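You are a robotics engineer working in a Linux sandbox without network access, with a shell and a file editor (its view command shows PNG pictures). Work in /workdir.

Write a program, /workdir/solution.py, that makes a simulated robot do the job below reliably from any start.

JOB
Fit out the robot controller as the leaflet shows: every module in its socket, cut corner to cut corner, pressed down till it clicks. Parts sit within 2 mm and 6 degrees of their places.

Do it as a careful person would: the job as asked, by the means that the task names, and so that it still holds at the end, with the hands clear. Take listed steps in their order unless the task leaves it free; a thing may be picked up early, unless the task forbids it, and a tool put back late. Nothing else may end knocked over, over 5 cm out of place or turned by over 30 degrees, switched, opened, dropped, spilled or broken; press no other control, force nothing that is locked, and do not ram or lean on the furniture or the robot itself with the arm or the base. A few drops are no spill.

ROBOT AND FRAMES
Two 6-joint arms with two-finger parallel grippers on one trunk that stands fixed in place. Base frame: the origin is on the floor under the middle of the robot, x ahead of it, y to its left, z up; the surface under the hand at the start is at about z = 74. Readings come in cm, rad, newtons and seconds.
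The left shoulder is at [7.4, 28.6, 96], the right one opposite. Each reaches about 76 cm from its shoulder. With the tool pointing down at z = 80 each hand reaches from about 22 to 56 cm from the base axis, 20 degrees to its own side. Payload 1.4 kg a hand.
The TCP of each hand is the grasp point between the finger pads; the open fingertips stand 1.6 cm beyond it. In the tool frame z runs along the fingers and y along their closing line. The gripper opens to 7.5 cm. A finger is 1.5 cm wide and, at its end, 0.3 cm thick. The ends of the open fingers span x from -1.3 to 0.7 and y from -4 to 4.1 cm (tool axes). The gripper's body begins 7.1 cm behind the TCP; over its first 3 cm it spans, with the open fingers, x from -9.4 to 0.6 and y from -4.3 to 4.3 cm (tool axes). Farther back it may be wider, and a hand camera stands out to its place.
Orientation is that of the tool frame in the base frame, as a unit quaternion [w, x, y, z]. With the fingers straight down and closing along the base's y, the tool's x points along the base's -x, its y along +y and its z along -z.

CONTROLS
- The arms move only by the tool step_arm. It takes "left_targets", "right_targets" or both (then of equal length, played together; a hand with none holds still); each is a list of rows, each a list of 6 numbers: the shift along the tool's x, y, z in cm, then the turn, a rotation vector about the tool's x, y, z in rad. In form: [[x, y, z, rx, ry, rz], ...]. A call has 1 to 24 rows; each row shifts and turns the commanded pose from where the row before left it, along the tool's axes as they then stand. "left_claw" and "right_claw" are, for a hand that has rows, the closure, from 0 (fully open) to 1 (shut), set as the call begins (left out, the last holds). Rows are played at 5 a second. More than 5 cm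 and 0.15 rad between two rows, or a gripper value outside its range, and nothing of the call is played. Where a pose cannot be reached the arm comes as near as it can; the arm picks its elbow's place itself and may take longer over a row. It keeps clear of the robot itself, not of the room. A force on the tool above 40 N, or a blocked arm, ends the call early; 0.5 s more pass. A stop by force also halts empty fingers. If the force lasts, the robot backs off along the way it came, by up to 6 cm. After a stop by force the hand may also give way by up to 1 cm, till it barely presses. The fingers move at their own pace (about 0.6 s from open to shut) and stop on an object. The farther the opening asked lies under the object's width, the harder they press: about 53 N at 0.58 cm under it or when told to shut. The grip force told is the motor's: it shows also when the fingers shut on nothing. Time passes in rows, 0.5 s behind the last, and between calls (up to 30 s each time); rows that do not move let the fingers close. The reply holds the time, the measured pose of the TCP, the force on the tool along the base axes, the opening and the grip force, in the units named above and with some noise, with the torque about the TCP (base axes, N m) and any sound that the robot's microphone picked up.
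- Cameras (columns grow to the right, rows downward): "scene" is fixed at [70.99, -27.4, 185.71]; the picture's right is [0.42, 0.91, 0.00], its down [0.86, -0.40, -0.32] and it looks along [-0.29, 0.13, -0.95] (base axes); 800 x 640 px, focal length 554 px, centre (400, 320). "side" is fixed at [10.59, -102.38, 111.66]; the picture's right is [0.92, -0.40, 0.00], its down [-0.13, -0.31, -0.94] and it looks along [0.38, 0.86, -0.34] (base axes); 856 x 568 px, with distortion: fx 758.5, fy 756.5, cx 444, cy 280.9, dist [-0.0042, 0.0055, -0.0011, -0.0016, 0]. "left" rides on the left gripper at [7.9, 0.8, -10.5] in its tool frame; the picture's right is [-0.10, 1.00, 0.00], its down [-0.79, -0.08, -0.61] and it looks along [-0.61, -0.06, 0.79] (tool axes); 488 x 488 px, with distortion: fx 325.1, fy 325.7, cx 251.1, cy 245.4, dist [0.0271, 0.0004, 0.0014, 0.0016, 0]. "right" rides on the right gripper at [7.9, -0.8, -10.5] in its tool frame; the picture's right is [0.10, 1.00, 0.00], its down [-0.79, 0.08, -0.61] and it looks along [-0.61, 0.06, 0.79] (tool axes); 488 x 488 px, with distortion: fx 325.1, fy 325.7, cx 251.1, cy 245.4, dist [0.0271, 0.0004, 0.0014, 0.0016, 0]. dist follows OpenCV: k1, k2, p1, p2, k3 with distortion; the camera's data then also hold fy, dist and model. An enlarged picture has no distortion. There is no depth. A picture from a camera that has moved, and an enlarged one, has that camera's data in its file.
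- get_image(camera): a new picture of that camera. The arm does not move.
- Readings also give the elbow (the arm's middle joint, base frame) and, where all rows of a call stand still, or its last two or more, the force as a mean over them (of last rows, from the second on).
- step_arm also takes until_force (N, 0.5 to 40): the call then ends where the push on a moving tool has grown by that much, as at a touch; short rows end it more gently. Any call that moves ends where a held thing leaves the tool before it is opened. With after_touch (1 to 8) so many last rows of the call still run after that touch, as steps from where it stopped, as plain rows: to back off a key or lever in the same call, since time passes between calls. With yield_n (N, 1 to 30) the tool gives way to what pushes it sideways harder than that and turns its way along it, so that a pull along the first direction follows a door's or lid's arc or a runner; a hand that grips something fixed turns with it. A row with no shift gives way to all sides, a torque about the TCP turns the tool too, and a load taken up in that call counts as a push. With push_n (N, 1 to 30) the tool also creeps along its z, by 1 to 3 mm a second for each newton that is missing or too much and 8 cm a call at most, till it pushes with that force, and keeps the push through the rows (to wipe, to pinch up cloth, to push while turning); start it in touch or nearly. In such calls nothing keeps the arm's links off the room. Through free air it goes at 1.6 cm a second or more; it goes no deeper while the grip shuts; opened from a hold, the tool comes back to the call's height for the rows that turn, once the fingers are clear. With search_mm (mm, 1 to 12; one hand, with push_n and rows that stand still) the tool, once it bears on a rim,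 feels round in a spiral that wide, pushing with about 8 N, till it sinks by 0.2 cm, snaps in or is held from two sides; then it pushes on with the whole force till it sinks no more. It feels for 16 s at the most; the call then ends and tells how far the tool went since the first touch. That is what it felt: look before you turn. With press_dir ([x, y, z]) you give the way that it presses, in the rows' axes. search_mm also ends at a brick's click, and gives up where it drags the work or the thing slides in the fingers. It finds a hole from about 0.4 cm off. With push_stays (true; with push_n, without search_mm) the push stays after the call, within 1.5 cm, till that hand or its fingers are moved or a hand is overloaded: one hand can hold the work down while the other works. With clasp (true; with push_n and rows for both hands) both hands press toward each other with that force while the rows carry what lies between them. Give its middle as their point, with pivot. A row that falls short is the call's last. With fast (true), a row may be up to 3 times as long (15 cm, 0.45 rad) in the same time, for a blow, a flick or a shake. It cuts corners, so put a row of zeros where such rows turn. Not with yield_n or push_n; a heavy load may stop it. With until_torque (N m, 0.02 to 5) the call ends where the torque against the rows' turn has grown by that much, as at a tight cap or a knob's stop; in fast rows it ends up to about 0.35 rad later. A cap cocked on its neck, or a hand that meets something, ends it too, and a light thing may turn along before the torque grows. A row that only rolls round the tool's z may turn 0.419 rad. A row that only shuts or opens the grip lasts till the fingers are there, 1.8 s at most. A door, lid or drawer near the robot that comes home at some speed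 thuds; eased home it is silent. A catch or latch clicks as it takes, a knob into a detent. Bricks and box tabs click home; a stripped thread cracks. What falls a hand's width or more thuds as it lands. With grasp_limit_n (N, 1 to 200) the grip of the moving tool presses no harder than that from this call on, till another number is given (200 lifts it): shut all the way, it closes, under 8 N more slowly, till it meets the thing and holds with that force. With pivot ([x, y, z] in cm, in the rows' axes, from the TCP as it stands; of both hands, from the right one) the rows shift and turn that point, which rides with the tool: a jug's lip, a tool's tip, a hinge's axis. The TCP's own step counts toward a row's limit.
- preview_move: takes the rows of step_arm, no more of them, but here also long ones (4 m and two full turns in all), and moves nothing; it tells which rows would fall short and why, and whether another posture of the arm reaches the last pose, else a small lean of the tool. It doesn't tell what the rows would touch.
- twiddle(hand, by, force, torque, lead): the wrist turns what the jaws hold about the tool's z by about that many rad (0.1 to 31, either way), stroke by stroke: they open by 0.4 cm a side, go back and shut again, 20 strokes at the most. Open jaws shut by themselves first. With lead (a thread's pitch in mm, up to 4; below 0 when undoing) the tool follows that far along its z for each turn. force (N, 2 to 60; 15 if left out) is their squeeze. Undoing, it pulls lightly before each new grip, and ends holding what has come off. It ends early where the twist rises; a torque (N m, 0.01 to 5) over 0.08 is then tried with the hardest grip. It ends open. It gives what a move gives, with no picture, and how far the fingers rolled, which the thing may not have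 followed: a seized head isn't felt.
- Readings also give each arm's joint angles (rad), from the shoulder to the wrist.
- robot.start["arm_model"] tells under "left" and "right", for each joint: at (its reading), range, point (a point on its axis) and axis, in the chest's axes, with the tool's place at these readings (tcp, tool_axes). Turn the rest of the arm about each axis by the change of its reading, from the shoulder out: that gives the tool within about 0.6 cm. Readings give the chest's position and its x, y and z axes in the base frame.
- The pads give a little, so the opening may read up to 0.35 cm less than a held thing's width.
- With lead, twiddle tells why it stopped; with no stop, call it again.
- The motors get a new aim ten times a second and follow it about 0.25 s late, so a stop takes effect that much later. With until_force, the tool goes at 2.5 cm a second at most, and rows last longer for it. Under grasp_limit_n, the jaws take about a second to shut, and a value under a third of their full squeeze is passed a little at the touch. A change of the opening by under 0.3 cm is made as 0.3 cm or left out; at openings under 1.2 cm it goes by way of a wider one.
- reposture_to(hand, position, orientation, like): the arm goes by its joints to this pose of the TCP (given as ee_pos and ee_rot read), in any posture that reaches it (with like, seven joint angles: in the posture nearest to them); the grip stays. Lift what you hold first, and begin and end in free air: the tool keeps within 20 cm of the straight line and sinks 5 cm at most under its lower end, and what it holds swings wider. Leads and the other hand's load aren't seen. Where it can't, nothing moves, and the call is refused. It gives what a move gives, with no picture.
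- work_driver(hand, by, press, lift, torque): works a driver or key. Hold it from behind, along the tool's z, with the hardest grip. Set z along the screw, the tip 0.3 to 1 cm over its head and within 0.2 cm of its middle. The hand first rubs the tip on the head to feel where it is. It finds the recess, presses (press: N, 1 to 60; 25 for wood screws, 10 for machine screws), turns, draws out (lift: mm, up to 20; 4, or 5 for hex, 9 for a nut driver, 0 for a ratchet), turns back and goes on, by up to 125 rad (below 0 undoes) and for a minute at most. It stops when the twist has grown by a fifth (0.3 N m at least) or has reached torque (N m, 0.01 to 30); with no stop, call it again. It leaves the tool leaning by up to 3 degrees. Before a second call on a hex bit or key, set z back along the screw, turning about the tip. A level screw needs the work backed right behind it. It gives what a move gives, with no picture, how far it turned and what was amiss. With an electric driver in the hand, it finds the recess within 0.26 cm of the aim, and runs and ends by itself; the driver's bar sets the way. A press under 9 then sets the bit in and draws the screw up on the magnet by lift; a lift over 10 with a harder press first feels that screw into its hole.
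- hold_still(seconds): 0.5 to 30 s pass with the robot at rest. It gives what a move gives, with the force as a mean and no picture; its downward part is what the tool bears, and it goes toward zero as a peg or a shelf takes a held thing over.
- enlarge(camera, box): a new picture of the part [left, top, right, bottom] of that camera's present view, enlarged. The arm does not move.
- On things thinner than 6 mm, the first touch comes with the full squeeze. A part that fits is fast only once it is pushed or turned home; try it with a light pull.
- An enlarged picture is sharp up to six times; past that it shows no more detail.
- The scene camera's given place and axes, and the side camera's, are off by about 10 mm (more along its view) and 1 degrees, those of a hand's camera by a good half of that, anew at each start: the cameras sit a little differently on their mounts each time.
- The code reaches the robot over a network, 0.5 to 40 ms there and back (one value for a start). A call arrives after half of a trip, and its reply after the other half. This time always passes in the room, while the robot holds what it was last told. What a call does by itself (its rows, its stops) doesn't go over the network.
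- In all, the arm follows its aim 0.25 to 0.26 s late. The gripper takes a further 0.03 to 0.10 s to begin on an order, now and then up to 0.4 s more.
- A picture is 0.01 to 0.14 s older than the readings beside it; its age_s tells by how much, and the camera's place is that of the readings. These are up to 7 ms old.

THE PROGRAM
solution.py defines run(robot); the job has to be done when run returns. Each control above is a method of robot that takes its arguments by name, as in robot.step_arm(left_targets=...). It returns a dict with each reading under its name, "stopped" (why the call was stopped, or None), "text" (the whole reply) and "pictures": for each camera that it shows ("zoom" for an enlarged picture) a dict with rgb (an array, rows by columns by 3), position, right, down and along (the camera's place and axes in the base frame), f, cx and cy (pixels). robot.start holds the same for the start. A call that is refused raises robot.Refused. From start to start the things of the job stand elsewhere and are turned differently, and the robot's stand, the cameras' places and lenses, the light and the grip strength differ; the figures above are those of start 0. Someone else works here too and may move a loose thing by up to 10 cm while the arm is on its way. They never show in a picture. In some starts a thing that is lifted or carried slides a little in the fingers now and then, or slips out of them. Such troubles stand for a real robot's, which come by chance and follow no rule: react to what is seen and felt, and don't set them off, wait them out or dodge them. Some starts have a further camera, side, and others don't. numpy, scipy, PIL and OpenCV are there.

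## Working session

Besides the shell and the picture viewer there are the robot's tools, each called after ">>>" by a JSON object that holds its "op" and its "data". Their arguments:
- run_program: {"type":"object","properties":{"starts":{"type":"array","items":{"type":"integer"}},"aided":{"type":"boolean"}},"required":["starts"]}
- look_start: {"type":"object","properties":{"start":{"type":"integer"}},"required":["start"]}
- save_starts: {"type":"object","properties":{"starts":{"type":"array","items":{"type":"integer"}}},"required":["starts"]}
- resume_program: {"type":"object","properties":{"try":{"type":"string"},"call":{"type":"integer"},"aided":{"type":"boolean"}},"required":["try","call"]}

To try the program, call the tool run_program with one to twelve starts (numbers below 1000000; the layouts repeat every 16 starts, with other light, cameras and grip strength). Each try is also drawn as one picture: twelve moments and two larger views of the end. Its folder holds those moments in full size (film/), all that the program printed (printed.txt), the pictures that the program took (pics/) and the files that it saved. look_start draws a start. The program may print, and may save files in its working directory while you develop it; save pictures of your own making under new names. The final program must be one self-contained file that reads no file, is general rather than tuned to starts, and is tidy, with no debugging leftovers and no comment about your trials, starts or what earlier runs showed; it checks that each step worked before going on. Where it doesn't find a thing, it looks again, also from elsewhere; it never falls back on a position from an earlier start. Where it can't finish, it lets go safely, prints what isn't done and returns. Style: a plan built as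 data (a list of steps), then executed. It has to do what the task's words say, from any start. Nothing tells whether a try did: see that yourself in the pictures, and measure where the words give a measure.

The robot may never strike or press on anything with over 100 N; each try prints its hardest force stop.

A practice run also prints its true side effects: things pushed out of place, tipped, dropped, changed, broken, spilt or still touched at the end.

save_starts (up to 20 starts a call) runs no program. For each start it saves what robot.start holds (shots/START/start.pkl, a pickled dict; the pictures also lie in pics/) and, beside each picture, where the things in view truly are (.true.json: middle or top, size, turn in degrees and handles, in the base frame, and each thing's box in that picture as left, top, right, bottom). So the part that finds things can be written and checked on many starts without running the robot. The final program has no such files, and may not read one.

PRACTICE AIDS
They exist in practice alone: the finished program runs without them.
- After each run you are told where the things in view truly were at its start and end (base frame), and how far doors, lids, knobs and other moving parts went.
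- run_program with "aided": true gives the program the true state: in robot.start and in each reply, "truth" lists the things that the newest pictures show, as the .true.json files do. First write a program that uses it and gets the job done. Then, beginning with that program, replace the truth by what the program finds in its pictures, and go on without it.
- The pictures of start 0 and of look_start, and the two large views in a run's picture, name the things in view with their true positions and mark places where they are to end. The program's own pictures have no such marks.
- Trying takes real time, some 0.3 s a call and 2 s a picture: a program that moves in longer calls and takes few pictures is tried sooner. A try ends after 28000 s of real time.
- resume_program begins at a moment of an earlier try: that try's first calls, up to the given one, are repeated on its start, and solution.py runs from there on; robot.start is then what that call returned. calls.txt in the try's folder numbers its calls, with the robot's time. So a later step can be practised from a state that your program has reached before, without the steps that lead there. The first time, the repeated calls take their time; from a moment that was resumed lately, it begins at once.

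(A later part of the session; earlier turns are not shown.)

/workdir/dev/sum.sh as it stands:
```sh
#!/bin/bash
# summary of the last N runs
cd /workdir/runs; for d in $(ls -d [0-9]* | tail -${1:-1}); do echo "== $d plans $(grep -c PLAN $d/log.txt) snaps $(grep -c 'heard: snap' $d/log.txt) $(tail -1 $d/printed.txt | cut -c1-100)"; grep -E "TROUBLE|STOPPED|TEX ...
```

>>> {"op": "run_program", "data": {"starts": [1,6,11,10]}}

```text
start 1: the program ran to its end; ended at 1571 s after 1372 calls; force stops 0; side effects: none; picture: runs/013_start1/film.png
truly, at the start (base frame, cm): power supply middle [64.4, 39.8, 76.0], turned -159.0 degrees; processor module middle [41.5, -28.4, 75.0], turned 33.0 degrees; large amplifier middle [58.8, 30.6, 75.3], turned -28.0 degrees; small amplifier middle [41.7, -45.8, 75.0], turned -119.0 degrees; large amplifier middle [38.0, 21.5, 77.5], turned 45.0 degrees; small amplifier middle [26.6, -27.9, 75.0], turned 115.0 degrees; large amplifier middle [47.4, 31.4, 75.3], turned 113.0 degrees; small amplifier middle [62.2, -46.2, 75.0], turned 44.0 degrees; safety relay middle [48.7, 46.4, 75.1], turned -91.0 degrees; fuse carrier middle [27.2, 25.1, 74.7], turned -120.0 degrees; safety relay middle [32.9, 2.5, 75.1], turned -66.0 degrees; fuse carrier middle [35.9, 55.2, 74.7], turned -59.0 degrees; backup battery middle [64.9, -31.8, 75.2], turned -100.0 degrees; green terminal block middle [37.5, -5.9, 74.9], turned 176.0 degrees; red terminal block middle [64.4, -5.8, 74.9], turned 25.0 degrees; grey terminal block middle [60.7, -20.2, 74.9], turned 114.0 degrees
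truly, at the end (base frame, cm): power supply middle [54.1, 20.0, 78.5], turned -90.0 degrees; processor module middle [54.1, 14.8, 78.4], turned -90.0 degrees; large amplifier middle [54.1, 0.9, 78.7], turned -90.0 degrees; small amplifier middle [54.1, -7.6, 78.0], turned -90.0 degrees; large amplifier middle [54.1, 10.3, 78.7], turned -90.0 degrees; small amplifier middle [54.1, -11.7, 78.0], turned -90.0 degrees; large amplifier middle [54.1, 5.6, 78.7], turned -90.0 degrees; small amplifier middle [54.1, -3.5, 78.0], turned -90.0 degrees; safety relay middle [45.3, 16.2, 77.3], turned -90.0 degrees; fuse carrier middle [45.3, 11.6, 76.8], turned -90.0 degrees; safety relay middle [45.3, 20.8, 77.3], turned -90.0 degrees; fuse carrier middle [45.3, 7.6, 76.8], turned -90.0 degrees; backup battery middle [45.3, 3.2, 77.2], turned -90.0 degrees; green terminal block middle [45.3, -1.6, 76.7], turned -90.0 degrees; red terminal block middle [45.3, -6.3, 76.7], turned -90.0 degrees; grey terminal block middle [45.3, -11.0, 76.7], turned -91.0 degrees
Every module has snapped into its socket.

start 6: the program ran to its end; ended at 59 s after 43 calls; force stops 0; side effects: none; picture: runs/013_start6/film.png
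truly, at the start (base frame, cm): power supply middle [41.3, 36.4, 76.0], turned -21.0 degrees; processor module middle [46.0, -38.4, 75.0], turned -29.0 degrees; large amplifier middle [48.2, 47.6, 75.3], turned -27.0 degrees; small amplifier middle [32.3, -12.4, 75.0], turned -165.0 degrees; large amplifier middle [64.2, 9.0, 75.3], turned -11.0 degrees; small amplifier middle [57.7, -42.3, 75.0], turned 16.0 degrees; large amplifier middle [33.8, 14.1, 75.3], turned -86.0 degrees; small amplifier middle [66.3, -32.2, 75.0], turned 100.0 degrees; safety relay middle [57.5, 30.1, 75.1], turned 160.0 degrees; fuse carrier middle [71.2, 30.6, 74.7], turned -103.0 degrees; safety relay middle [57.3, 40.1, 75.1], turned -89.0 degrees; fuse carrier middle [52.9, 20.7, 74.7], turned -33.0 degrees; backup battery middle [32.6, -35.5, 75.2], turned -51.0 degrees; green terminal block middle [48.2, -47.4, 74.9], turned 31.0 degrees; red terminal block middle [40.3, -50.5, 74.9], turned -84.0 degrees; grey terminal block middle [69.3, -50.2, 74.9], turned -7.0 degrees
truly, at the end (base frame, cm): power supply middle [41.3, 36.4, 76.0], turned -21.0 degrees; processor module middle [46.0, -38.4, 75.0], turned -29.0 degrees; large amplifier middle [48.2, 47.6, 75.3], turned -27.0 degrees; small amplifier middle [32.3, -12.4, 75.0], turned -165.0 degrees; large amplifier middle [64.2, 9.0, 75.3], turned -11.0 degrees; small amplifier middle [57.7, -42.3, 75.0], turned 16.0 degrees; large amplifier middle [33.8, 14.1, 75.3], turned -86.0 degrees; small amplifier middle [66.3, -32.2, 75.0], turned 100.0 degrees; safety relay middle [57.5, 30.1, 75.1], turned 160.0 degrees; fuse carrier middle [71.2, 30.6, 74.7], turned -103.0 degrees; safety relay middle [57.3, 40.1, 75.1],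 turned -89.0 degrees; fuse carrier middle [52.9, 20.7, 74.7], turned -33.0 degrees; backup battery middle [32.6, -35.5, 75.2], turned -51.0 degrees; green terminal block middle [48.2, -47.4, 74.9], turned 31.0 degrees; red terminal block middle [40.3, -50.5, 74.9], turned -84.0 degrees; grey terminal block middle [69.3, -50.2, 74.9], turned -7.0 degrees
Stopped: the left arm does not get to its place.
ion.py", line 1983, in run
    job.withdraw()
    ~~~~~~~~~~~~^^
  File "solution.py", line 1973, in withdraw
    self.cell.rest(hand)
    ~~~~~~~~~~~~~~^^^^^^
  File "solution.py", line 1514, in rest
    hand.travel(goal, self.relief(), None if hand.load else WIDEST)
    ~~~~~~~~~~~^^^^^^^^^^^^^^^^^^^^^^^^^^^^^^^^^^^^^^^^^^^^^^^^^^^^
  File "solution.py", line 1345, in travel
    self.arrive(way[-1])
    ~~~~~~~~~~~^^^^^^^^^
  File "solution.py", line 1360, in arrive
    raise Trouble(f"the {self.name} arm does not get to its place")
<run_path>.Trouble: the left arm does not get to its place

start 11: the program ran to its end; ended at 903 s after 787 calls; force stops 0; side effects: none; picture: runs/013_start11/film.png
truly, at the start (base frame, cm): power supply middle [51.8, 27.3, 76.0], turned -138.0 degrees; processor module middle [65.4, -32.9, 75.0], turned -7.0 degrees; large amplifier middle [44.0, 43.5, 75.3], turned -65.0 degrees; small amplifier middle [37.9, 1.8, 75.0], turned 122.0 degrees; large amplifier middle [76.6, 35.2, 75.3], turned -126.0 degrees; small amplifier middle [49.5, -27.7, 75.0], turned -90.0 degrees; large amplifier middle [70.1, 52.8, 75.3], turned -83.0 degrees; small amplifier middle [34.4, -9.8, 75.0], turned -81.0 degrees; safety relay middle [71.7, 22.1, 75.1], turned -67.0 degrees; fuse carrier middle [57.2, 37.9, 74.7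], turned 148.0 degrees; safety relay middle [40.1, 19.8, 75.1], turned -2.0 degrees; fuse carrier middle [64.4, 26.3, 74.7], turned -113.0 degrees; backup battery middle [57.0, -34.1, 75.2], turned 166.0 degrees; green terminal block middle [40.7, -32.2, 74.9], turned 58.0 degrees; red terminal block middle [60.6, -47.0, 74.9], turned -82.0 degrees; grey terminal block middle [36.8, -50.4, 74.9], turned 115.0 degrees
truly, at the end (base frame, cm): power supply middle [59.1, 15.0, 78.4], turned -90.0 degrees; processor module middle [59.1, 9.8, 78.4], turned -90.0 degrees; large amplifier middle [59.1, 5.3, 78.7], turned -90.0 degrees; small amplifier middle [37.9, 1.8, 75.0], turned 122.0 degrees; large amplifier middle [76.6, 35.2, 75.3], turned -126.0 degrees; small amplifier middle [49.5, -27.7, 75.0], turned -90.0 degrees; large amplifier middle [59.2, 0.5, 78.9], turned -90.0 degrees; small amplifier middle [34.4, -9.8, 75.0], turned -81.0 degrees; safety relay middle [67.9, 22.1, 75.1], turned -79.0 degrees; fuse carrier middle [57.2, 37.9, 74.7], turned 148.0 degrees; safety relay middle [40.1, 19.8, 75.1], turned -2.0 degrees; fuse carrier middle [64.4, 26.3, 74.7], turned -113.0 degrees; backup battery middle [57.0, -34.1, 75.2], turned 166.0 degrees; green terminal block middle [40.7, -32.2, 74.9], turned 58.0 degrees; red terminal block middle [60.6, -47.0, 74.9], turned -82.0 degrees; grey terminal block middle [36.8, -50.4, 74.9], turned 115.0 degrees
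Stopped: J2 is not filled.
Not done: J3, J4, J5, J6, K1, K2, F1, F2, BAT, X1, X2, X3.

start 10: the program ran to its end; ended at 1630 s after 1393 calls; force stops 0; side effects: none; picture: runs/013_start10/film.png
truly, at the start (base frame, cm): power supply middle [33.8, 9.4, 76.0], turned -87.0 degrees; processor module middle [26.1, -45.7, 75.0], turned 62.0 degrees; large amplifier middle [60.8, 33.9, 75.3], turned -148.0 degrees; small amplifier middle [23.7, -22.2, 75.0], turned -17.0 degrees; large amplifier middle [69.1, 19.3, 75.3], turned -79.0 degrees; small amplifier middle [35.8, -46.7, 75.0], turned 90.0 degrees; large amplifier middle [48.3, 44.1, 75.3], turned 76.0 degrees; small amplifier middle [44.0, -35.5, 76.8], turned -56.0 degrees; safety relay middle [62.5, -6.6, 75.1], turned -9.0 degrees; fuse carrier middle [46.8, 29.8, 74.7], turned -95.0 degrees; safety relay middle [58.3, 22.8, 75.1], turned -63.0 degrees; fuse carrier middle [33.8, 23.2, 74.7], turned -66.0 degrees; backup battery middle [54.9, -39.9, 75.2], turned 43.0 degrees; green terminal block middle [65.9, -38.8, 74.9], turned -26.0 degrees; red terminal block middle [57.6, -46.1, 74.9], turned -79.0 degrees; grey terminal block middle [51.5, -52.3, 74.9], turned -139.0 degrees
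truly, at the end (base frame, cm): power supply middle [54.1, 10.0, 78.4], turned -89.0 degrees; processor module middle [54.1, 4.8, 78.4], turned -90.0 degrees; large amplifier middle [54.1, -9.1, 78.7], turned -90.0 degrees; small amplifier middle [54.1, -21.7, 78.0], turned -90.0 degrees; large amplifier middle [54.1, -4.4, 78.7], turned -90.0 degrees; small amplifier middle [54.1, -17.6, 78.0], turned -90.0 degrees; large amplifier middle [54.1, 0.3, 78.7], turned -90.0 degrees; small amplifier middle [54.1, -13.5, 78.0], turned -90.0 degrees; safety relay middle [45.3, 10.8, 77.3], turned -90.0 degrees; fuse carrier middle [45.3, -2.4, 76.8], turned -90.0 degrees; safety relay middle [45.3, 6.2, 77.3], turned -90.0 degrees; fuse carrier middle [45.3, 1.6, 76.8], turned -90.0 degrees; backup battery middle [45.3, -6.8, 77.2], turned -90.0 degrees; green terminal block middle [45.3, -11.6, 76.7], turned -90.0 degrees; red terminal block middle [45.3, -16.3, 76.7], turned -90.0 degrees; grey terminal block middle [45.3, -21.0, 76.7], turned -91.0 degrees
Every module has snapped into its socket.
```

```bash
/workdir/dev/sum.sh 4
```

```text
== 013_start1 plans 35 snaps 16 Every module has snapped into its socket.
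[1196 1354]   PRESS outside
== 013_start10 plans 36 snaps 16 Every module has snapped into its socket.
[116 189] PLAN drag left large amplifier (67.6,19.4,75.30)+x/0 yaw-62 [-3.86  1.04  0.  ]
[120 200] TROUBLE the large amplifier is not where it was
[125 208] PLAN drag left large amplifier (77.5,18.2,75.30)+x/0 yaw-62 [-13.86   8.     0.  ]
[141 230] STOPPED stopped in row 5 (left hand): the arm was blocked (hand on something outside); the commanded pose is now the mea
[142 233] STOPPED stopped in row 9 (left hand): the arm was blocked (hand on something outside); the commanded pose is now the mea
[143 236] STOPPED stopped in row 7 (left hand): the arm was blocked (hand on something outside); the commanded pose is now the mea
[144 238] STOPPED stopped in row 7 (left hand): the arm was blocked (hand on something outside); the commanded pose is now the mea
[145 240] STOPPED stopped in row 7 (left hand): the arm was blocked (hand on something outside); the commanded pose is now the mea
[146 243] STOPPED stopped in row 7 (left hand): the arm was blocked (hand on something outside); the commanded pose is now the mea
[147 245] STOPPED stopped in row 7 (left hand): the arm was blocked (hand on something outside); the commanded pose is now the mea
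[148 248] STOPPED stopped in row 7 (left hand): the arm was blocked (hand on something outside); the commanded pose is now the mea
== 013_start11 plans 23 snaps 3 Not done: J3, J4, J5, J6, K1, K2, F1, F2, BAT, X1, X2, X3.
[110 168] PLAN drag left safety relay (72.4,22.3,75.10)+x/0 yaw-56 [-4.  0.  0.]
[451 566]   PRESS tipped
[453 568] TROUBLE the large amplifier does not go into J2
[510 627] STOPPED stopped in row 3 (right hand): the arm was blocked; the commanded pose is now the measured one
[511 628]   PRESS stuck
[514 632] PLAN tamp left J2
[531 659] STOPPED stopped in row 3 (left hand): the arm was blocked (hand on something outside); the commanded pose is now the mea
[532 660]   PRESS stuck
[534 662] PLAN tamp left J2
[551 678] STOPPED stopped in row 3 (left hand): the arm was blocked (hand on something outside); the commanded pose is now the mea
[552 679]   PRESS outside
[554 681] PLAN tamp left J2
[575 700] STOPPED stopped in row 3 (left hand): the arm was blocked (hand on something outside); the commanded pose is now the mea
[576 701]   PRESS stuck
[578 703] PLAN tamp left J2
[595 718] STOPPED stopped in row 3 (left hand): the arm was blocked (hand on something outside); the commanded pose is now the mea
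[596 720]   PRESS outside
[598 721] PLAN tamp left J2
[616 738] STOPPED stopped in row 3 (left hand): the arm was blocked (hand on something outside); the commanded pose is now the mea
[617 739]   PRESS stuck
[619 741] PLAN tamp left J2
[637 758] STOPPED stopped in row 3 (left hand): the arm was blocked (hand on something outside); the commanded pose is now the mea
[638 758]   PRESS stuck
[640 760] PLAN tamp left J2
[658 777] STOPPED stopped in row 3 (left hand): the arm was blocked (hand on something outside); the commanded pose is now the mea
[659 778]   PRESS stuck
[661 780] PLAN tamp left J2
[678 796] STOPPED stopped in row 3 (left hand): the arm was blocked (hand on something outside); the commanded pose is now the mea
[679 797]   PRESS stuck
[681 799] PLAN tamp left J2
[698 814] STOPPED stopped in row 3 (left hand): the arm was blocked (hand on something outside); the commanded pose is now the mea
[699 816]   PRESS stuck
[701 817] PLAN tamp left J2
[718 834] STOPPED stopped in row 3 (left hand): the arm was blocked (hand on something outside); the commanded pose is now the mea
[719 835]   PRESS stuck
[721 836] PLAN tamp left J2
[739 853] STOPPED stopped in row 3 (left hand): the arm was blocked (hand on something outside); the commanded pose is now the mea
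[740 854]   PRESS stuck
[742 856] PLAN tamp left J2
[760 873] STOPPED stopped in row 3 (left hand): the arm was blocked (hand on something outside); the commanded pose is now the mea
[761 874]   PRESS stuck
[763 876] PLAN tamp left J2
[781 892] STOPPED stopped in row 3 (left hand): the arm was blocked (hand on something outside); the commanded pose is now the mea
[782 893]   PRESS stuck
== 013_start6 plans 0 snaps 0 
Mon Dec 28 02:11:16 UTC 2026
```

```bash
cd /workdir; ls; wc -l src/*.py dev/*.py; ls runs
```

```text
dev
pics
runs
shots
solution.py
src
start0
v
   128 src/10_geometry.py
   132 src/20_arms.py
   230 src/30_views.py
    55 src/32_gripper.py
   127 src/35_models.py
   187 src/40_finding.py
    94 src/45_space.py
   298 src/50_planning.py
   194 src/55_hand.py
   221 src/60_cell.py
   226 src/70_handling.py
    82 src/80_job.py
    65 dev/ba.py
    31 dev/ba2.py
     4 dev/build.py
    17 dev/c1.py
    16 dev/d1.py
     7 dev/d2.py
    25 dev/em.py
    19 dev/em2.py
    29 dev/em3.py
    23 dev/em4.py
     7 dev/em5.py
     7 dev/f1.py
    51 dev/f2.py
    15 dev/g1.py
    12 dev/h1.py
     7 dev/helds.py
   101 dev/hooks.py
    19 dev/k1.py
    40 dev/k2.py
    10 dev/k3.py
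    48 dev/k4.py
     8 dev/k5.py
    60 dev/kin0.py
    13 dev/l1.py
     7 dev/l2.py
    12 dev/layouts.py
    13 dev/lib.py
    36 dev/m1.py
    10 dev/mont.py
    40 dev/p1.py
    42 dev/pr.py
    12 dev/prof.py
    14 dev/q1.py
    12 dev/snaps.py
    26 dev/state.py
    21 dev/t1.py
    11 dev/t_first.py
    17 dev/t_press.py
     7 dev/t_survey.py
  2888 total
002_start8
003_start8
004_start12
004_start3
004_start6
005_start8
006_start12
007_start16
008_start0
009_start0
010_start0
011_start0
012_start0
012_start8
013_start1
013_start10
013_start11
013_start6
```

```bash
cd /workdir; cat src/00* src/10_geometry.py src/20_arms.py 2>/dev/null
```

```text
import functools
import itertools
import math
from dataclasses import dataclass, field

import cv2
import numpy as np
from scipy.optimize import least_squares, linear_sum_assignment
from scipy.spatial import ConvexHull
from scipy.spatial.transform import Rotation

# ---------------------------------------------------------------- geometry

DEG = math.pi / 180
EX, EY, EZ = np.eye(3)


def rot(vector):
    return Rotation.from_rotvec(np.asarray(vector, float)).as_matrix()


def rotvec(matrix):
    return Rotation.from_matrix(matrix).as_rotvec()


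def frame(turn=None, place=None):
    """A 4 x 4 pose, or a stack of them."""
    turn = np.eye(3) if turn is None else np.asarray(turn, float)
    place = np.zeros(3) if place is None else np.asarray(place, float)
    pose = np.zeros(np.broadcast_shapes(turn.shape[:-2], place.shape[:-1]) + (4, 4))
    pose[..., :3, :3], pose[..., :3, 3], pose[..., 3, 3] = turn, place, 1
    return pose


def shift(vector):
    return frame(None, vector)


def inv(pose):
    back = np.swapaxes(pose[..., :3, :3], -1, -2)
    return frame(back, -(back @ pose[..., :3, 3:])[..., 0])


def apply(pose, points):
    return points @ np.swapaxes(pose[..., :3, :3], -1, -2) + (
        pose[:3, 3] if pose.ndim == 2 else pose[..., None, :3, 3])


def motion(six):
    """The pose for a shift (cm) and a rotation vector (rad)."""
    return frame(rot(six[3:6]), six[:3])


def six_of(pose):
    return np.concatenate([pose[:3, 3], rotvec(pose[:3, :3])])


def adjoint(pose):
    """Carries a small motion from a frame's own axes to those in which its pose is given."""
    turn = pose[:3, :3]
    return np.block([[turn, np.cross(pose[:3, 3], turn.T).T], [np.zeros((3, 3)), turn]])


def apart(a, b):
    """Distance (cm) and angle (degrees) between two poses."""
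    d = six_of(inv(a) @ b)
    return float(np.linalg.norm(d[:3])), float(np.linalg.norm(d[3:]) / DEG)


def between(a, b, part):
    turn = rotvec(a[:3, :3].T @ b[:3, :3])
    return frame(a[:3, :3] @ rot(turn * part), a[:3, 3] * (1 - part) + b[:3, 3] * part)


def unit(v):
    return v / (np.linalg.norm(v, axis=-1, keepdims=True) + 1e-12)


def turn_onto(a, b):
    """The least turn that takes one direction into another."""
    axis = np.cross(a, b)
    return rot(unit(axis) * math.atan2(np.linalg.norm(axis), a @ b))


class Solid:
    """A convex body: its corners, face planes and edges."""

    def __init__(self, points):
        points = np.asarray(points, float)
        hull = ConvexHull(points)
        planes = []
        for plane in hull.equations:
            if not any(np.allclose(plane, other, atol=1e-6) for other in planes):
                planes.append(plane)
        self.corners = points[hull.vertices]
        self.normals, self.offsets = np.array(planes)[:, :3], np.array(planes)[:, 3]
        self.middle = self.corners.mean(0)
        self.radius = np.linalg.norm(self.corners - self.middle, axis=1).max()
        on = np.abs(self.corners @ self.normals.T + self.offsets) < 1e-5
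        self.faces = [np.flatnonzero(column) for column in on.T]
        self.edges = []
        for i, j in itertools.combinations(range(len(planes)), 2):
            ends = np.flatnonzero(on[:, i] & on[:, j])
            if len(ends) == 2:
                self.edges.append((*self.corners[ends], i, j))

    def gap(self, points):
        """How far points lie outside (never overrated); negative inside."""
        return (points @ self.normals.T + self.offsets).max(-1)

    def hides(self, eye, points, margin=0.0):
        """Whether the body, grown by margin, cuts the sight lines from eye to points."""
        start = self.normals @ eye + self.offsets - margin
        rate = (points - eye) @ self.normals.T
        rate = np.where(np.abs(rate) < 1e-9, 1e-9, rate)
        cut = -start / rate
        enter = np.where(rate < 0, cut, 0).max(-1)
        leave = np.where(rate > 0, cut, 1).min(-1)
        return np.maximum(enter, 0) < np.minimum(leave, 1)

    def skin(self, spacing):
        """Points along all edges."""
        lines = [np.linspace(a, b, int(np.linalg.norm(b - a) / spacing) + 2) for a, b, _, _ in self.edges]
        return np.unique(np.round(np.vstack(lines), 4), axis=0)


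def box(low, high):
    return Solid(list(itertools.product(*zip(low, high))))

# ---------------------------------------------------------------- the arms

HANDS = ("left", "right")
SIDE = {"left": 1, "right": -1}
SHOULDER = {hand: np.array([6.0, 30.0 * side, 96.0]) for hand, side in SIDE.items()}
JOINT_LOW = np.array([-2.58309, -1.53589, 0.03491, -1.53589, 0.03491, -2.05949])
JOINT_HIGH = np.array([3.01942, 2.05949, 3.05433, 1.53589, 3.10669, 2.05949])
JOINT_STIFFNESS = np.array([80.0, 80, 80, 10, 10, 10])
UPPER_ARM, FOREARM, FOREARM_RISE = 26.4, math.hypot(24.5, 6.0), math.atan2(6.0, 24.5)
DOWN = np.diag([-1.0, 1.0, -1.0])
LINK_SHIFTS = ((2, 0, 0), (0, 0, UPPER_ARM), (24.5, 0, 6), (0, 0, -7.4), (0, 0, 0))
JOINT_AXES = (2, 1, 1, 1, 0, 2)
JOINT_ZERO = np.array([0, 0, 1, 1, 1, 0]) * math.pi / 2
FLANGE_TO_TCP = frame(DOWN, (-4.4, 0, -16.63))


def spin(axis, angle):
    """Turns about a coordinate axis, for an array of angles."""
    angle = np.asarray(angle, float)
    turn, (i, j) = np.zeros(angle.shape + (3, 3)), ((axis + 1) % 3, (axis + 2) % 3)
    turn[..., axis, axis] = 1
    turn[..., i, i] = turn[..., j, j] = np.cos(angle)
    turn[..., j, i], turn[..., i, j] = np.sin(angle), -np.sin(angle)
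    return turn


def joint_signs(hand):
    return np.array([-SIDE[hand], 1, 1, 1, SIDE[hand], SIDE[hand]])


def link_frames(hand, joints):
    """The frames of the six links and of the tool."""
    angles = (np.asarray(joints) - JOINT_ZERO) * joint_signs(hand)
    frames = [frame(spin(2, angles[..., 0]), SHOULDER[hand])]
    for index, offset in enumerate(LINK_SHIFTS, 1):
        frames.append(frames[-1] @ frame(spin(JOINT_AXES[index], angles[..., index]), offset))
    return frames + [frames[-1] @ FLANGE_TO_TCP]


def forward(hand, joints):
    return link_frames(hand, joints)[-1]


def inverse(hand, pose, straightest=0.0):
    """Joint angles for tool poses. Out of reach, the elbow keeps a bend of straightest."""
    axes, side = pose[..., :3, :3], SIDE[hand]
    wrist = pose[..., :3, 3] - 4.4 * axes[..., 0] - 16.63 * axes[..., 2] - SHOULDER[hand]
    bearing = np.arctan2(wrist[..., 1], wrist[..., 0])
    c, s = np.cos(bearing)[..., None], np.sin(bearing)[..., None]
    out, across, up = (axes[..., 0, :] * c + axes[..., 1, :] * s, axes[..., 1, :] * c - axes[..., 0, :] * s,
                       axes[..., 2, :])
    tilt = np.arctan2(out[..., 2], -up[..., 2])
    far = np.hypot(wrist[..., 0], wrist[..., 1]) - 2 - 7.4 * np.sin(tilt)
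    high = wrist[..., 2] + 7.4 * np.cos(tilt)
    span = np.hypot(far, high)
    bend = np.arccos(np.clip((span ** 2 - UPPER_ARM ** 2 - FOREARM ** 2) / (2 * UPPER_ARM * FOREARM), -1, 1))
    bend = np.maximum(bend, straightest)
    lift = np.arctan2(far, high) - np.arctan2(FOREARM * np.sin(bend), UPPER_ARM + FOREARM * np.cos(bend))
    ahead = out * np.cos(tilt)[..., None] + up * np.sin(tilt)[..., None]
    return np.stack([-side * bearing, lift, bend + FOREARM_RISE, math.pi - tilt - lift - bend - FOREARM_RISE,
                     math.pi / 2 + side * np.arcsin(np.clip(across[..., 2], -1, 1)),
                     side * np.arctan2(-ahead[..., 1], -ahead[..., 0])], -1)


def joint_screws(hand, frames):
    """Each joint's axis and a point on it."""
    axes = [frames[j][..., :3, JOINT_AXES[j]] * sign for j, sign in enumerate(joint_signs(hand))]
    return np.stack(axes, -2), np.stack([link[..., :3, 3] for link in frames[:6]], -2)


def weight_torques(hand, joints):
    """Roughly what the links' weight does to each joint (N m)."""
    frames = link_frames(hand, joints)
    axes, points = joint_screws(hand, frames)
    masses = ((1, 1.2, (0, 0, 13)), (2, 1.0, (12, 0, 5)), (3, 0.45, (5, 0, -5)), (4, 0.4, (0, 0, 0)),
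              (5, 0.7, (0, 0, -6)))
    total = 0
    for link, mass, middle in masses:
        lever = (frames[link] @ (*middle, 1))[..., None, :3] - points
        total = total + np.sum(np.cross(lever, -0.0981 * mass * EZ) * axes, -1) * (np.arange(6) <= link)
    return total


class Kinematics:
    """Where the tool truly is at given joint readings, learnt from what the hand's camera sees.

    The errors are a shifted base, a shifted tool, an offset in each joint and a sag under the arm's weight.
    """

    SLACK = np.array([2, 2, 1, 0.006, 0.006, 0.03] + [0.3] * 3 + [0.02] * 3 + [0.06] * 6 + [0.004] * 3 + [0.02] * 3)
    FLOOR = np.diag(np.array([0.07] * 3 + [0.003] * 3) ** 2)

    def __init__(self, hand):
        self.hand, self.errors, self.sightings = hand, np.zeros(24), []

    def parts(self, errors):
        base = shift(SHOULDER[self.hand]) @ motion(errors[:6]) @ shift(-SHOULDER[self.hand])
        return base, motion(errors[6:12]), errors[12:18], errors[18:]

    def tool(self, joints, errors=None, torques=None):
        base, tip, offsets, sag = self.parts(self.errors if errors is None else errors)
        torques = weight_torques(self.hand, joints) if torques is None else torques
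        return base @ forward(self.hand, joints + offsets + sag * torques) @ tip

    def joints(self, pose, straightest=-1.0, rough=False):
        """The readings at which the tool truly has this pose."""
        base, tip, offsets, sag = self.parts(self.errors)
        ideal = inv(base) @ pose @ inv(tip)
        slip = offsets + sag * weight_torques(self.hand, np.array([0, 0.9, 1.0, 0.8, 1.57, 0]))
        true = inverse(self.hand, ideal, max(0.0, straightest + slip[2]))
        if not rough:
            slip = offsets + sag * weight_torques(self.hand, true - slip)
        return true - slip

    def learn(self, joints, tool, spread):
        """Take in one sighting of the tool's pose, with its covariance in the tool's axes."""
        self.sightings.append((joints, tool, np.linalg.inv(np.linalg.cholesky(spread + self.FLOOR))))
        joints, tools, scales = map(np.array, zip(*self.sightings))
        torques = weight_torques(self.hand, joints)

        def misses(errors):
            off = inv(self.tool(joints, errors, torques)) @ tools
            return (scales @ np.hstack([off[:, :3, 3], rotvec(off[:, :3, :3])])[..., None])[..., 0]

        for turn in range(4):
            miss = misses(self.errors)
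            slope = np.stack([(misses(self.errors + step) - miss).ravel() for step in np.eye(24) * 1e-5], 1) / 1e-5
            trust = 1 / (1 + np.sum(miss ** 2, 1) / 30) if turn or len(miss) > 8 else np.ones(len(miss))
            weighted = slope.T * np.repeat(trust, 6)
            self.errors = self.errors - np.linalg.solve(weighted @ slope + np.diag(self.SLACK ** -2),
                                                        weighted @ miss.ravel() + self.errors / self.SLACK ** 2)
```

```bash
cd /workdir; cat src/55_hand.py
```

```text
# ---------------------------------------------------------------- driving one arm


LONGEST_LEAD = 0.215


class Trouble(Exception):
    """A step did not go as planned."""


class Hand:
    """One arm with its gripper and camera.

    aim is the commanded pose and read the pose that the motors report; tool is where the fingers truly are.
    trail is how far each joint last stayed behind its aim in free air.
    """

    def __init__(self, robot, name):
        self.robot, self.name, self.kinematics = robot, name, Kinematics(name)
        self.take(robot.start)
        self.aim, self.gape = self.read, self.opening
        self.lens = View(robot.start["pictures"][name])
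        self.told_mount = self.mount = inv(self.read) @ self.lens.pose
        self.load, self.trail = None, np.zeros(6)

    def take(self, reply):
        w, x, y, z = reply[self.name + "_ee_rot"]
        self.read = frame(Rotation.from_quat((x, y, z, w)).as_matrix(), reply[self.name + "_ee_pos"])
        self.opening = reply[self.name + "_opening"]
        self.force = np.array(reply[self.name + "_contact_force"])

    @property
    def joints(self):
        return inverse(self.name, self.read)

    @property
    def tool(self):
        return self.kinematics.tool(self.joints)

    def reading_at(self, pose):
        return forward(self.name, self.kinematics.joints(pose, STRAIGHTEST))

    def play(self, aims, gape=None, **options):
        """Command a row for each of up to 24 poses; gives the reply."""
        steps = [six_of(inv(a) @ b).tolist() for a, b in zip([self.aim] + list(aims), aims)]
        if gape is not None:
            self.gape = min(gape, WIDEST)
            options[self.name + "_claw"] = 1 - self.gape / WIDEST
        reply = self.robot.step_arm(**{self.name + "_targets": steps}, **options)
        self.take(reply)
        self.aim = self.read if reply["stopped"] else aims[-1]
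        return reply

    def follow(self, aims, paces, gape=None):
        """Go through closely spaced poses, at so many cm a row, with a gentle start and end."""
        aims = [self.aim] + list(aims)
        lengths = [max(far / pace, turn / (2.0 * pace), 1e-6)
                   for (far, turn), pace in zip(map(apart, aims, aims[1:]), np.broadcast_to(paces, len(aims) - 1))]
        passed = np.concatenate([[0], np.cumsum(lengths)])
        calls = math.ceil(passed[-1] / 20)
        for call in range(calls):
            length = passed[-1] / calls
            speeds = np.array([0.5] + [1.0] * math.ceil(length - 1.3) + [0.55, 0.25] if length > 1 else [1.0])
            places = np.interp((call + np.cumsum(speeds) / speeds.sum()) * length, passed, np.arange(len(aims)))
            before = np.minimum(places.astype(int), len(aims) - 2)
            reply = self.play([between(aims[i], aims[i + 1], place - i) for i, place in zip(before, places)], gape)
            if reply["stopped"]:
                raise Trouble(f"the {self.name} arm was stopped: {reply['stopped']}")

    def grip(self, gape):
        self.play([self.aim] * 2, gape)

    def outline(self, gape):
        points = [finger_points(gape), body_points(gape)]
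        return np.vstack(points + ([apply(self.load[1], self.load[0].skin)] if self.load else []))

    def travel(self, goal, relief, gape=None):
        """Go to a pose by a way that clears everything."""
        start = self.kinematics.tool(inverse(self.name, self.aim))
        found = find_way(self.kinematics, relief, start, goal, self.outline(max(self.opening, gape or 0)))
        if found is None:
            raise Trouble(f"the {self.name} arm finds no free way")
        way, in_open = found
        self.follow(forward(self.name, way), np.where(in_open, 3.8, 2.0), gape)
        self.arrive(way[-1])

    def arrive(self, joints):
        """Make sure that the arm has come near these readings, in free air."""
        wanted = forward(self.name, joints)
        for _ in range(3):
            far, turn = apart(self.read, wanted)
            if far < 0.8 and turn < 2:
                return
            self.play([self.aim] * 2)
            if apart(self.read, wanted)[0] > 3:
                break
            self.aim = self.read
            self.follow([wanted], 2.0)
        self.aim = self.read
        raise Trouble(f"the {self.name} arm does not get to its place")

    def slide(self, vector, pace=1.0, gape=None):
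        """Shift the tool truly by a vector, keeping what the aim is ahead of the reading."""
        tool = self.kinematics.tool(inverse(self.name, self.aim))
        parts = np.linspace(0, 1, int(np.linalg.norm(vector)) + 2)[1:, None]
        self.follow(self.reading_at(shift(parts * vector) @ tool), pace, gape)

    def lag(self):
        """How far the tool stays above its aim."""
        return self.read[2, 3] - self.aim[2, 3]

    def sink(self, goal, within=1.0, point=(0, 0, TIP), step=0.35):
        """Go down to a pose in short steps, steering a point of the tool by the readings to within so many cm.

        Ends early where the tool bears on something. Gives how far it stays above the pose.
        """
        wanted, point, stalls = self.reading_at(goal), np.array([*point, 1]), 0
        free = self.lag()
        for _ in range(40):
            miss = ((wanted - self.read) @ point)[:3]
            across, level = np.linalg.norm(miss[:2]), miss[2] > -0.1
            steady = across < within * (1 + 0.2 * stalls) and apart(wanted, self.read)[1] < 0.8 + 0.2 * stalls
            if (level and steady) or self.lag() > free + 1.4:
                break
            stalls += level
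            down = np.clip(miss[2], -step if across < 0.3 else -step / 3, 0)
            mend = between(self.read, shift(-miss[2] * EZ) @ wanted, 0.9 if across > 0.2 else 0.7) @ inv(self.read)
            self.follow([shift(down * EZ) @ mend @ self.aim], 1.0)
            free = min(free, self.lag())
        self.trail = inverse(self.name, self.aim) - self.joints
        return -miss[2]

    def touch_down(self, most, step=0.3):
        """Go on down till the tool bears on something, and ease off; tells whether it met anything."""
        free = self.lag()
        for _ in range(math.ceil(most / step)):
            self.slide(-step * EZ)
            free = min(free, self.lag())
            if self.lag() > free + 0.55:
                self.slide((self.lag() - free - 0.15) * EZ)
                return True
        return False

    def straining(self, joints, point, force):
        """The aim's lead in each joint with which a point of the tool pushes with a force.

        Where the soft wrist would need too long a lead, the force leans a little.
        """
        links = link_frames(self.name, joints)
        axes, origins = joint_screws(self.name, links)
        give = np.cross(axes, (apply(links[-1], point) - origins) / 100) / JOINT_STIFFNESS[:, None]
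        lead, lean = give @ force, give[:, :2]
        for weight in [0] + list(1.5 ** np.arange(16, 34)):
            eased = lead - lean @ np.linalg.solve(weight * lean[3:].T @ lean[3:] + np.eye(2), weight * lean[3:].T @ lead[3:])
            if np.abs(eased[3:]).max() < LONGEST_LEAD:
                break
        return eased * min(1.0, LONGEST_LEAD / max(np.abs(eased).max(), 1e-9))

    def push(self, pose, point, force):
        """Aim at a pose, and beyond it by what makes a point of the tool push with a force; gives the reply."""
        joints, now = self.kinematics.joints(pose, STRAIGHTEST), inverse(self.name, self.aim)
        goal = joints + self.trail + self.straining(joints, point, force)
        parts = np.linspace(0, 1, int(np.abs(goal - now).sum() / 0.06) + 2)[1:, None]
        aims = list(forward(self.name, now + (goal - now) * parts))
        return self.play(aims + aims[-1:])

    def picture(self, box=None):
        """A view from the hand's camera, posed as well as the arm is known."""
        if box is None:
            picture = self.robot.get_image(camera=self.name)["pictures"][self.name]
        else:
            picture = self.robot.enlarge(camera=self.name, box=box)["pictures"]["zoom"]
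        self.read = camera_pose(picture) @ inv(self.told_mount)
        return self.pose_view(View(picture))

    def close_up(self, point, half):
        return self.picture(zoom_box(self.pose_view(self.lens), point, half))

    def pose_view(self, view):
        view.pose = self.tool @ self.mount
        view.blockers = gripper_blockers(self.tool, self.opening)
        return view

    def learn(self, board, fit):
        """The board, which stands at board, was seen at fit.pose: correct the arm's model."""
        carry = adjoint(inv(self.tool) @ fit.pose)
        self.kinematics.learn(self.joints, board @ inv(fit.pose) @ self.tool, carry @ fit.spread @ carry.T)


def tool_pose(place, bearing=0.0, tilt=0.0, lean=0.0, roll=0.0):
    """The tool tilted outward along a bearing, then leant and rolled; degrees."""
    turn = rot(bearing * DEG * EZ) @ rot(-tilt * DEG * EY) @ rot(lean * DEG * EX) @ rot(roll * DEG * EZ)
    return frame(turn @ DOWN, place)
```

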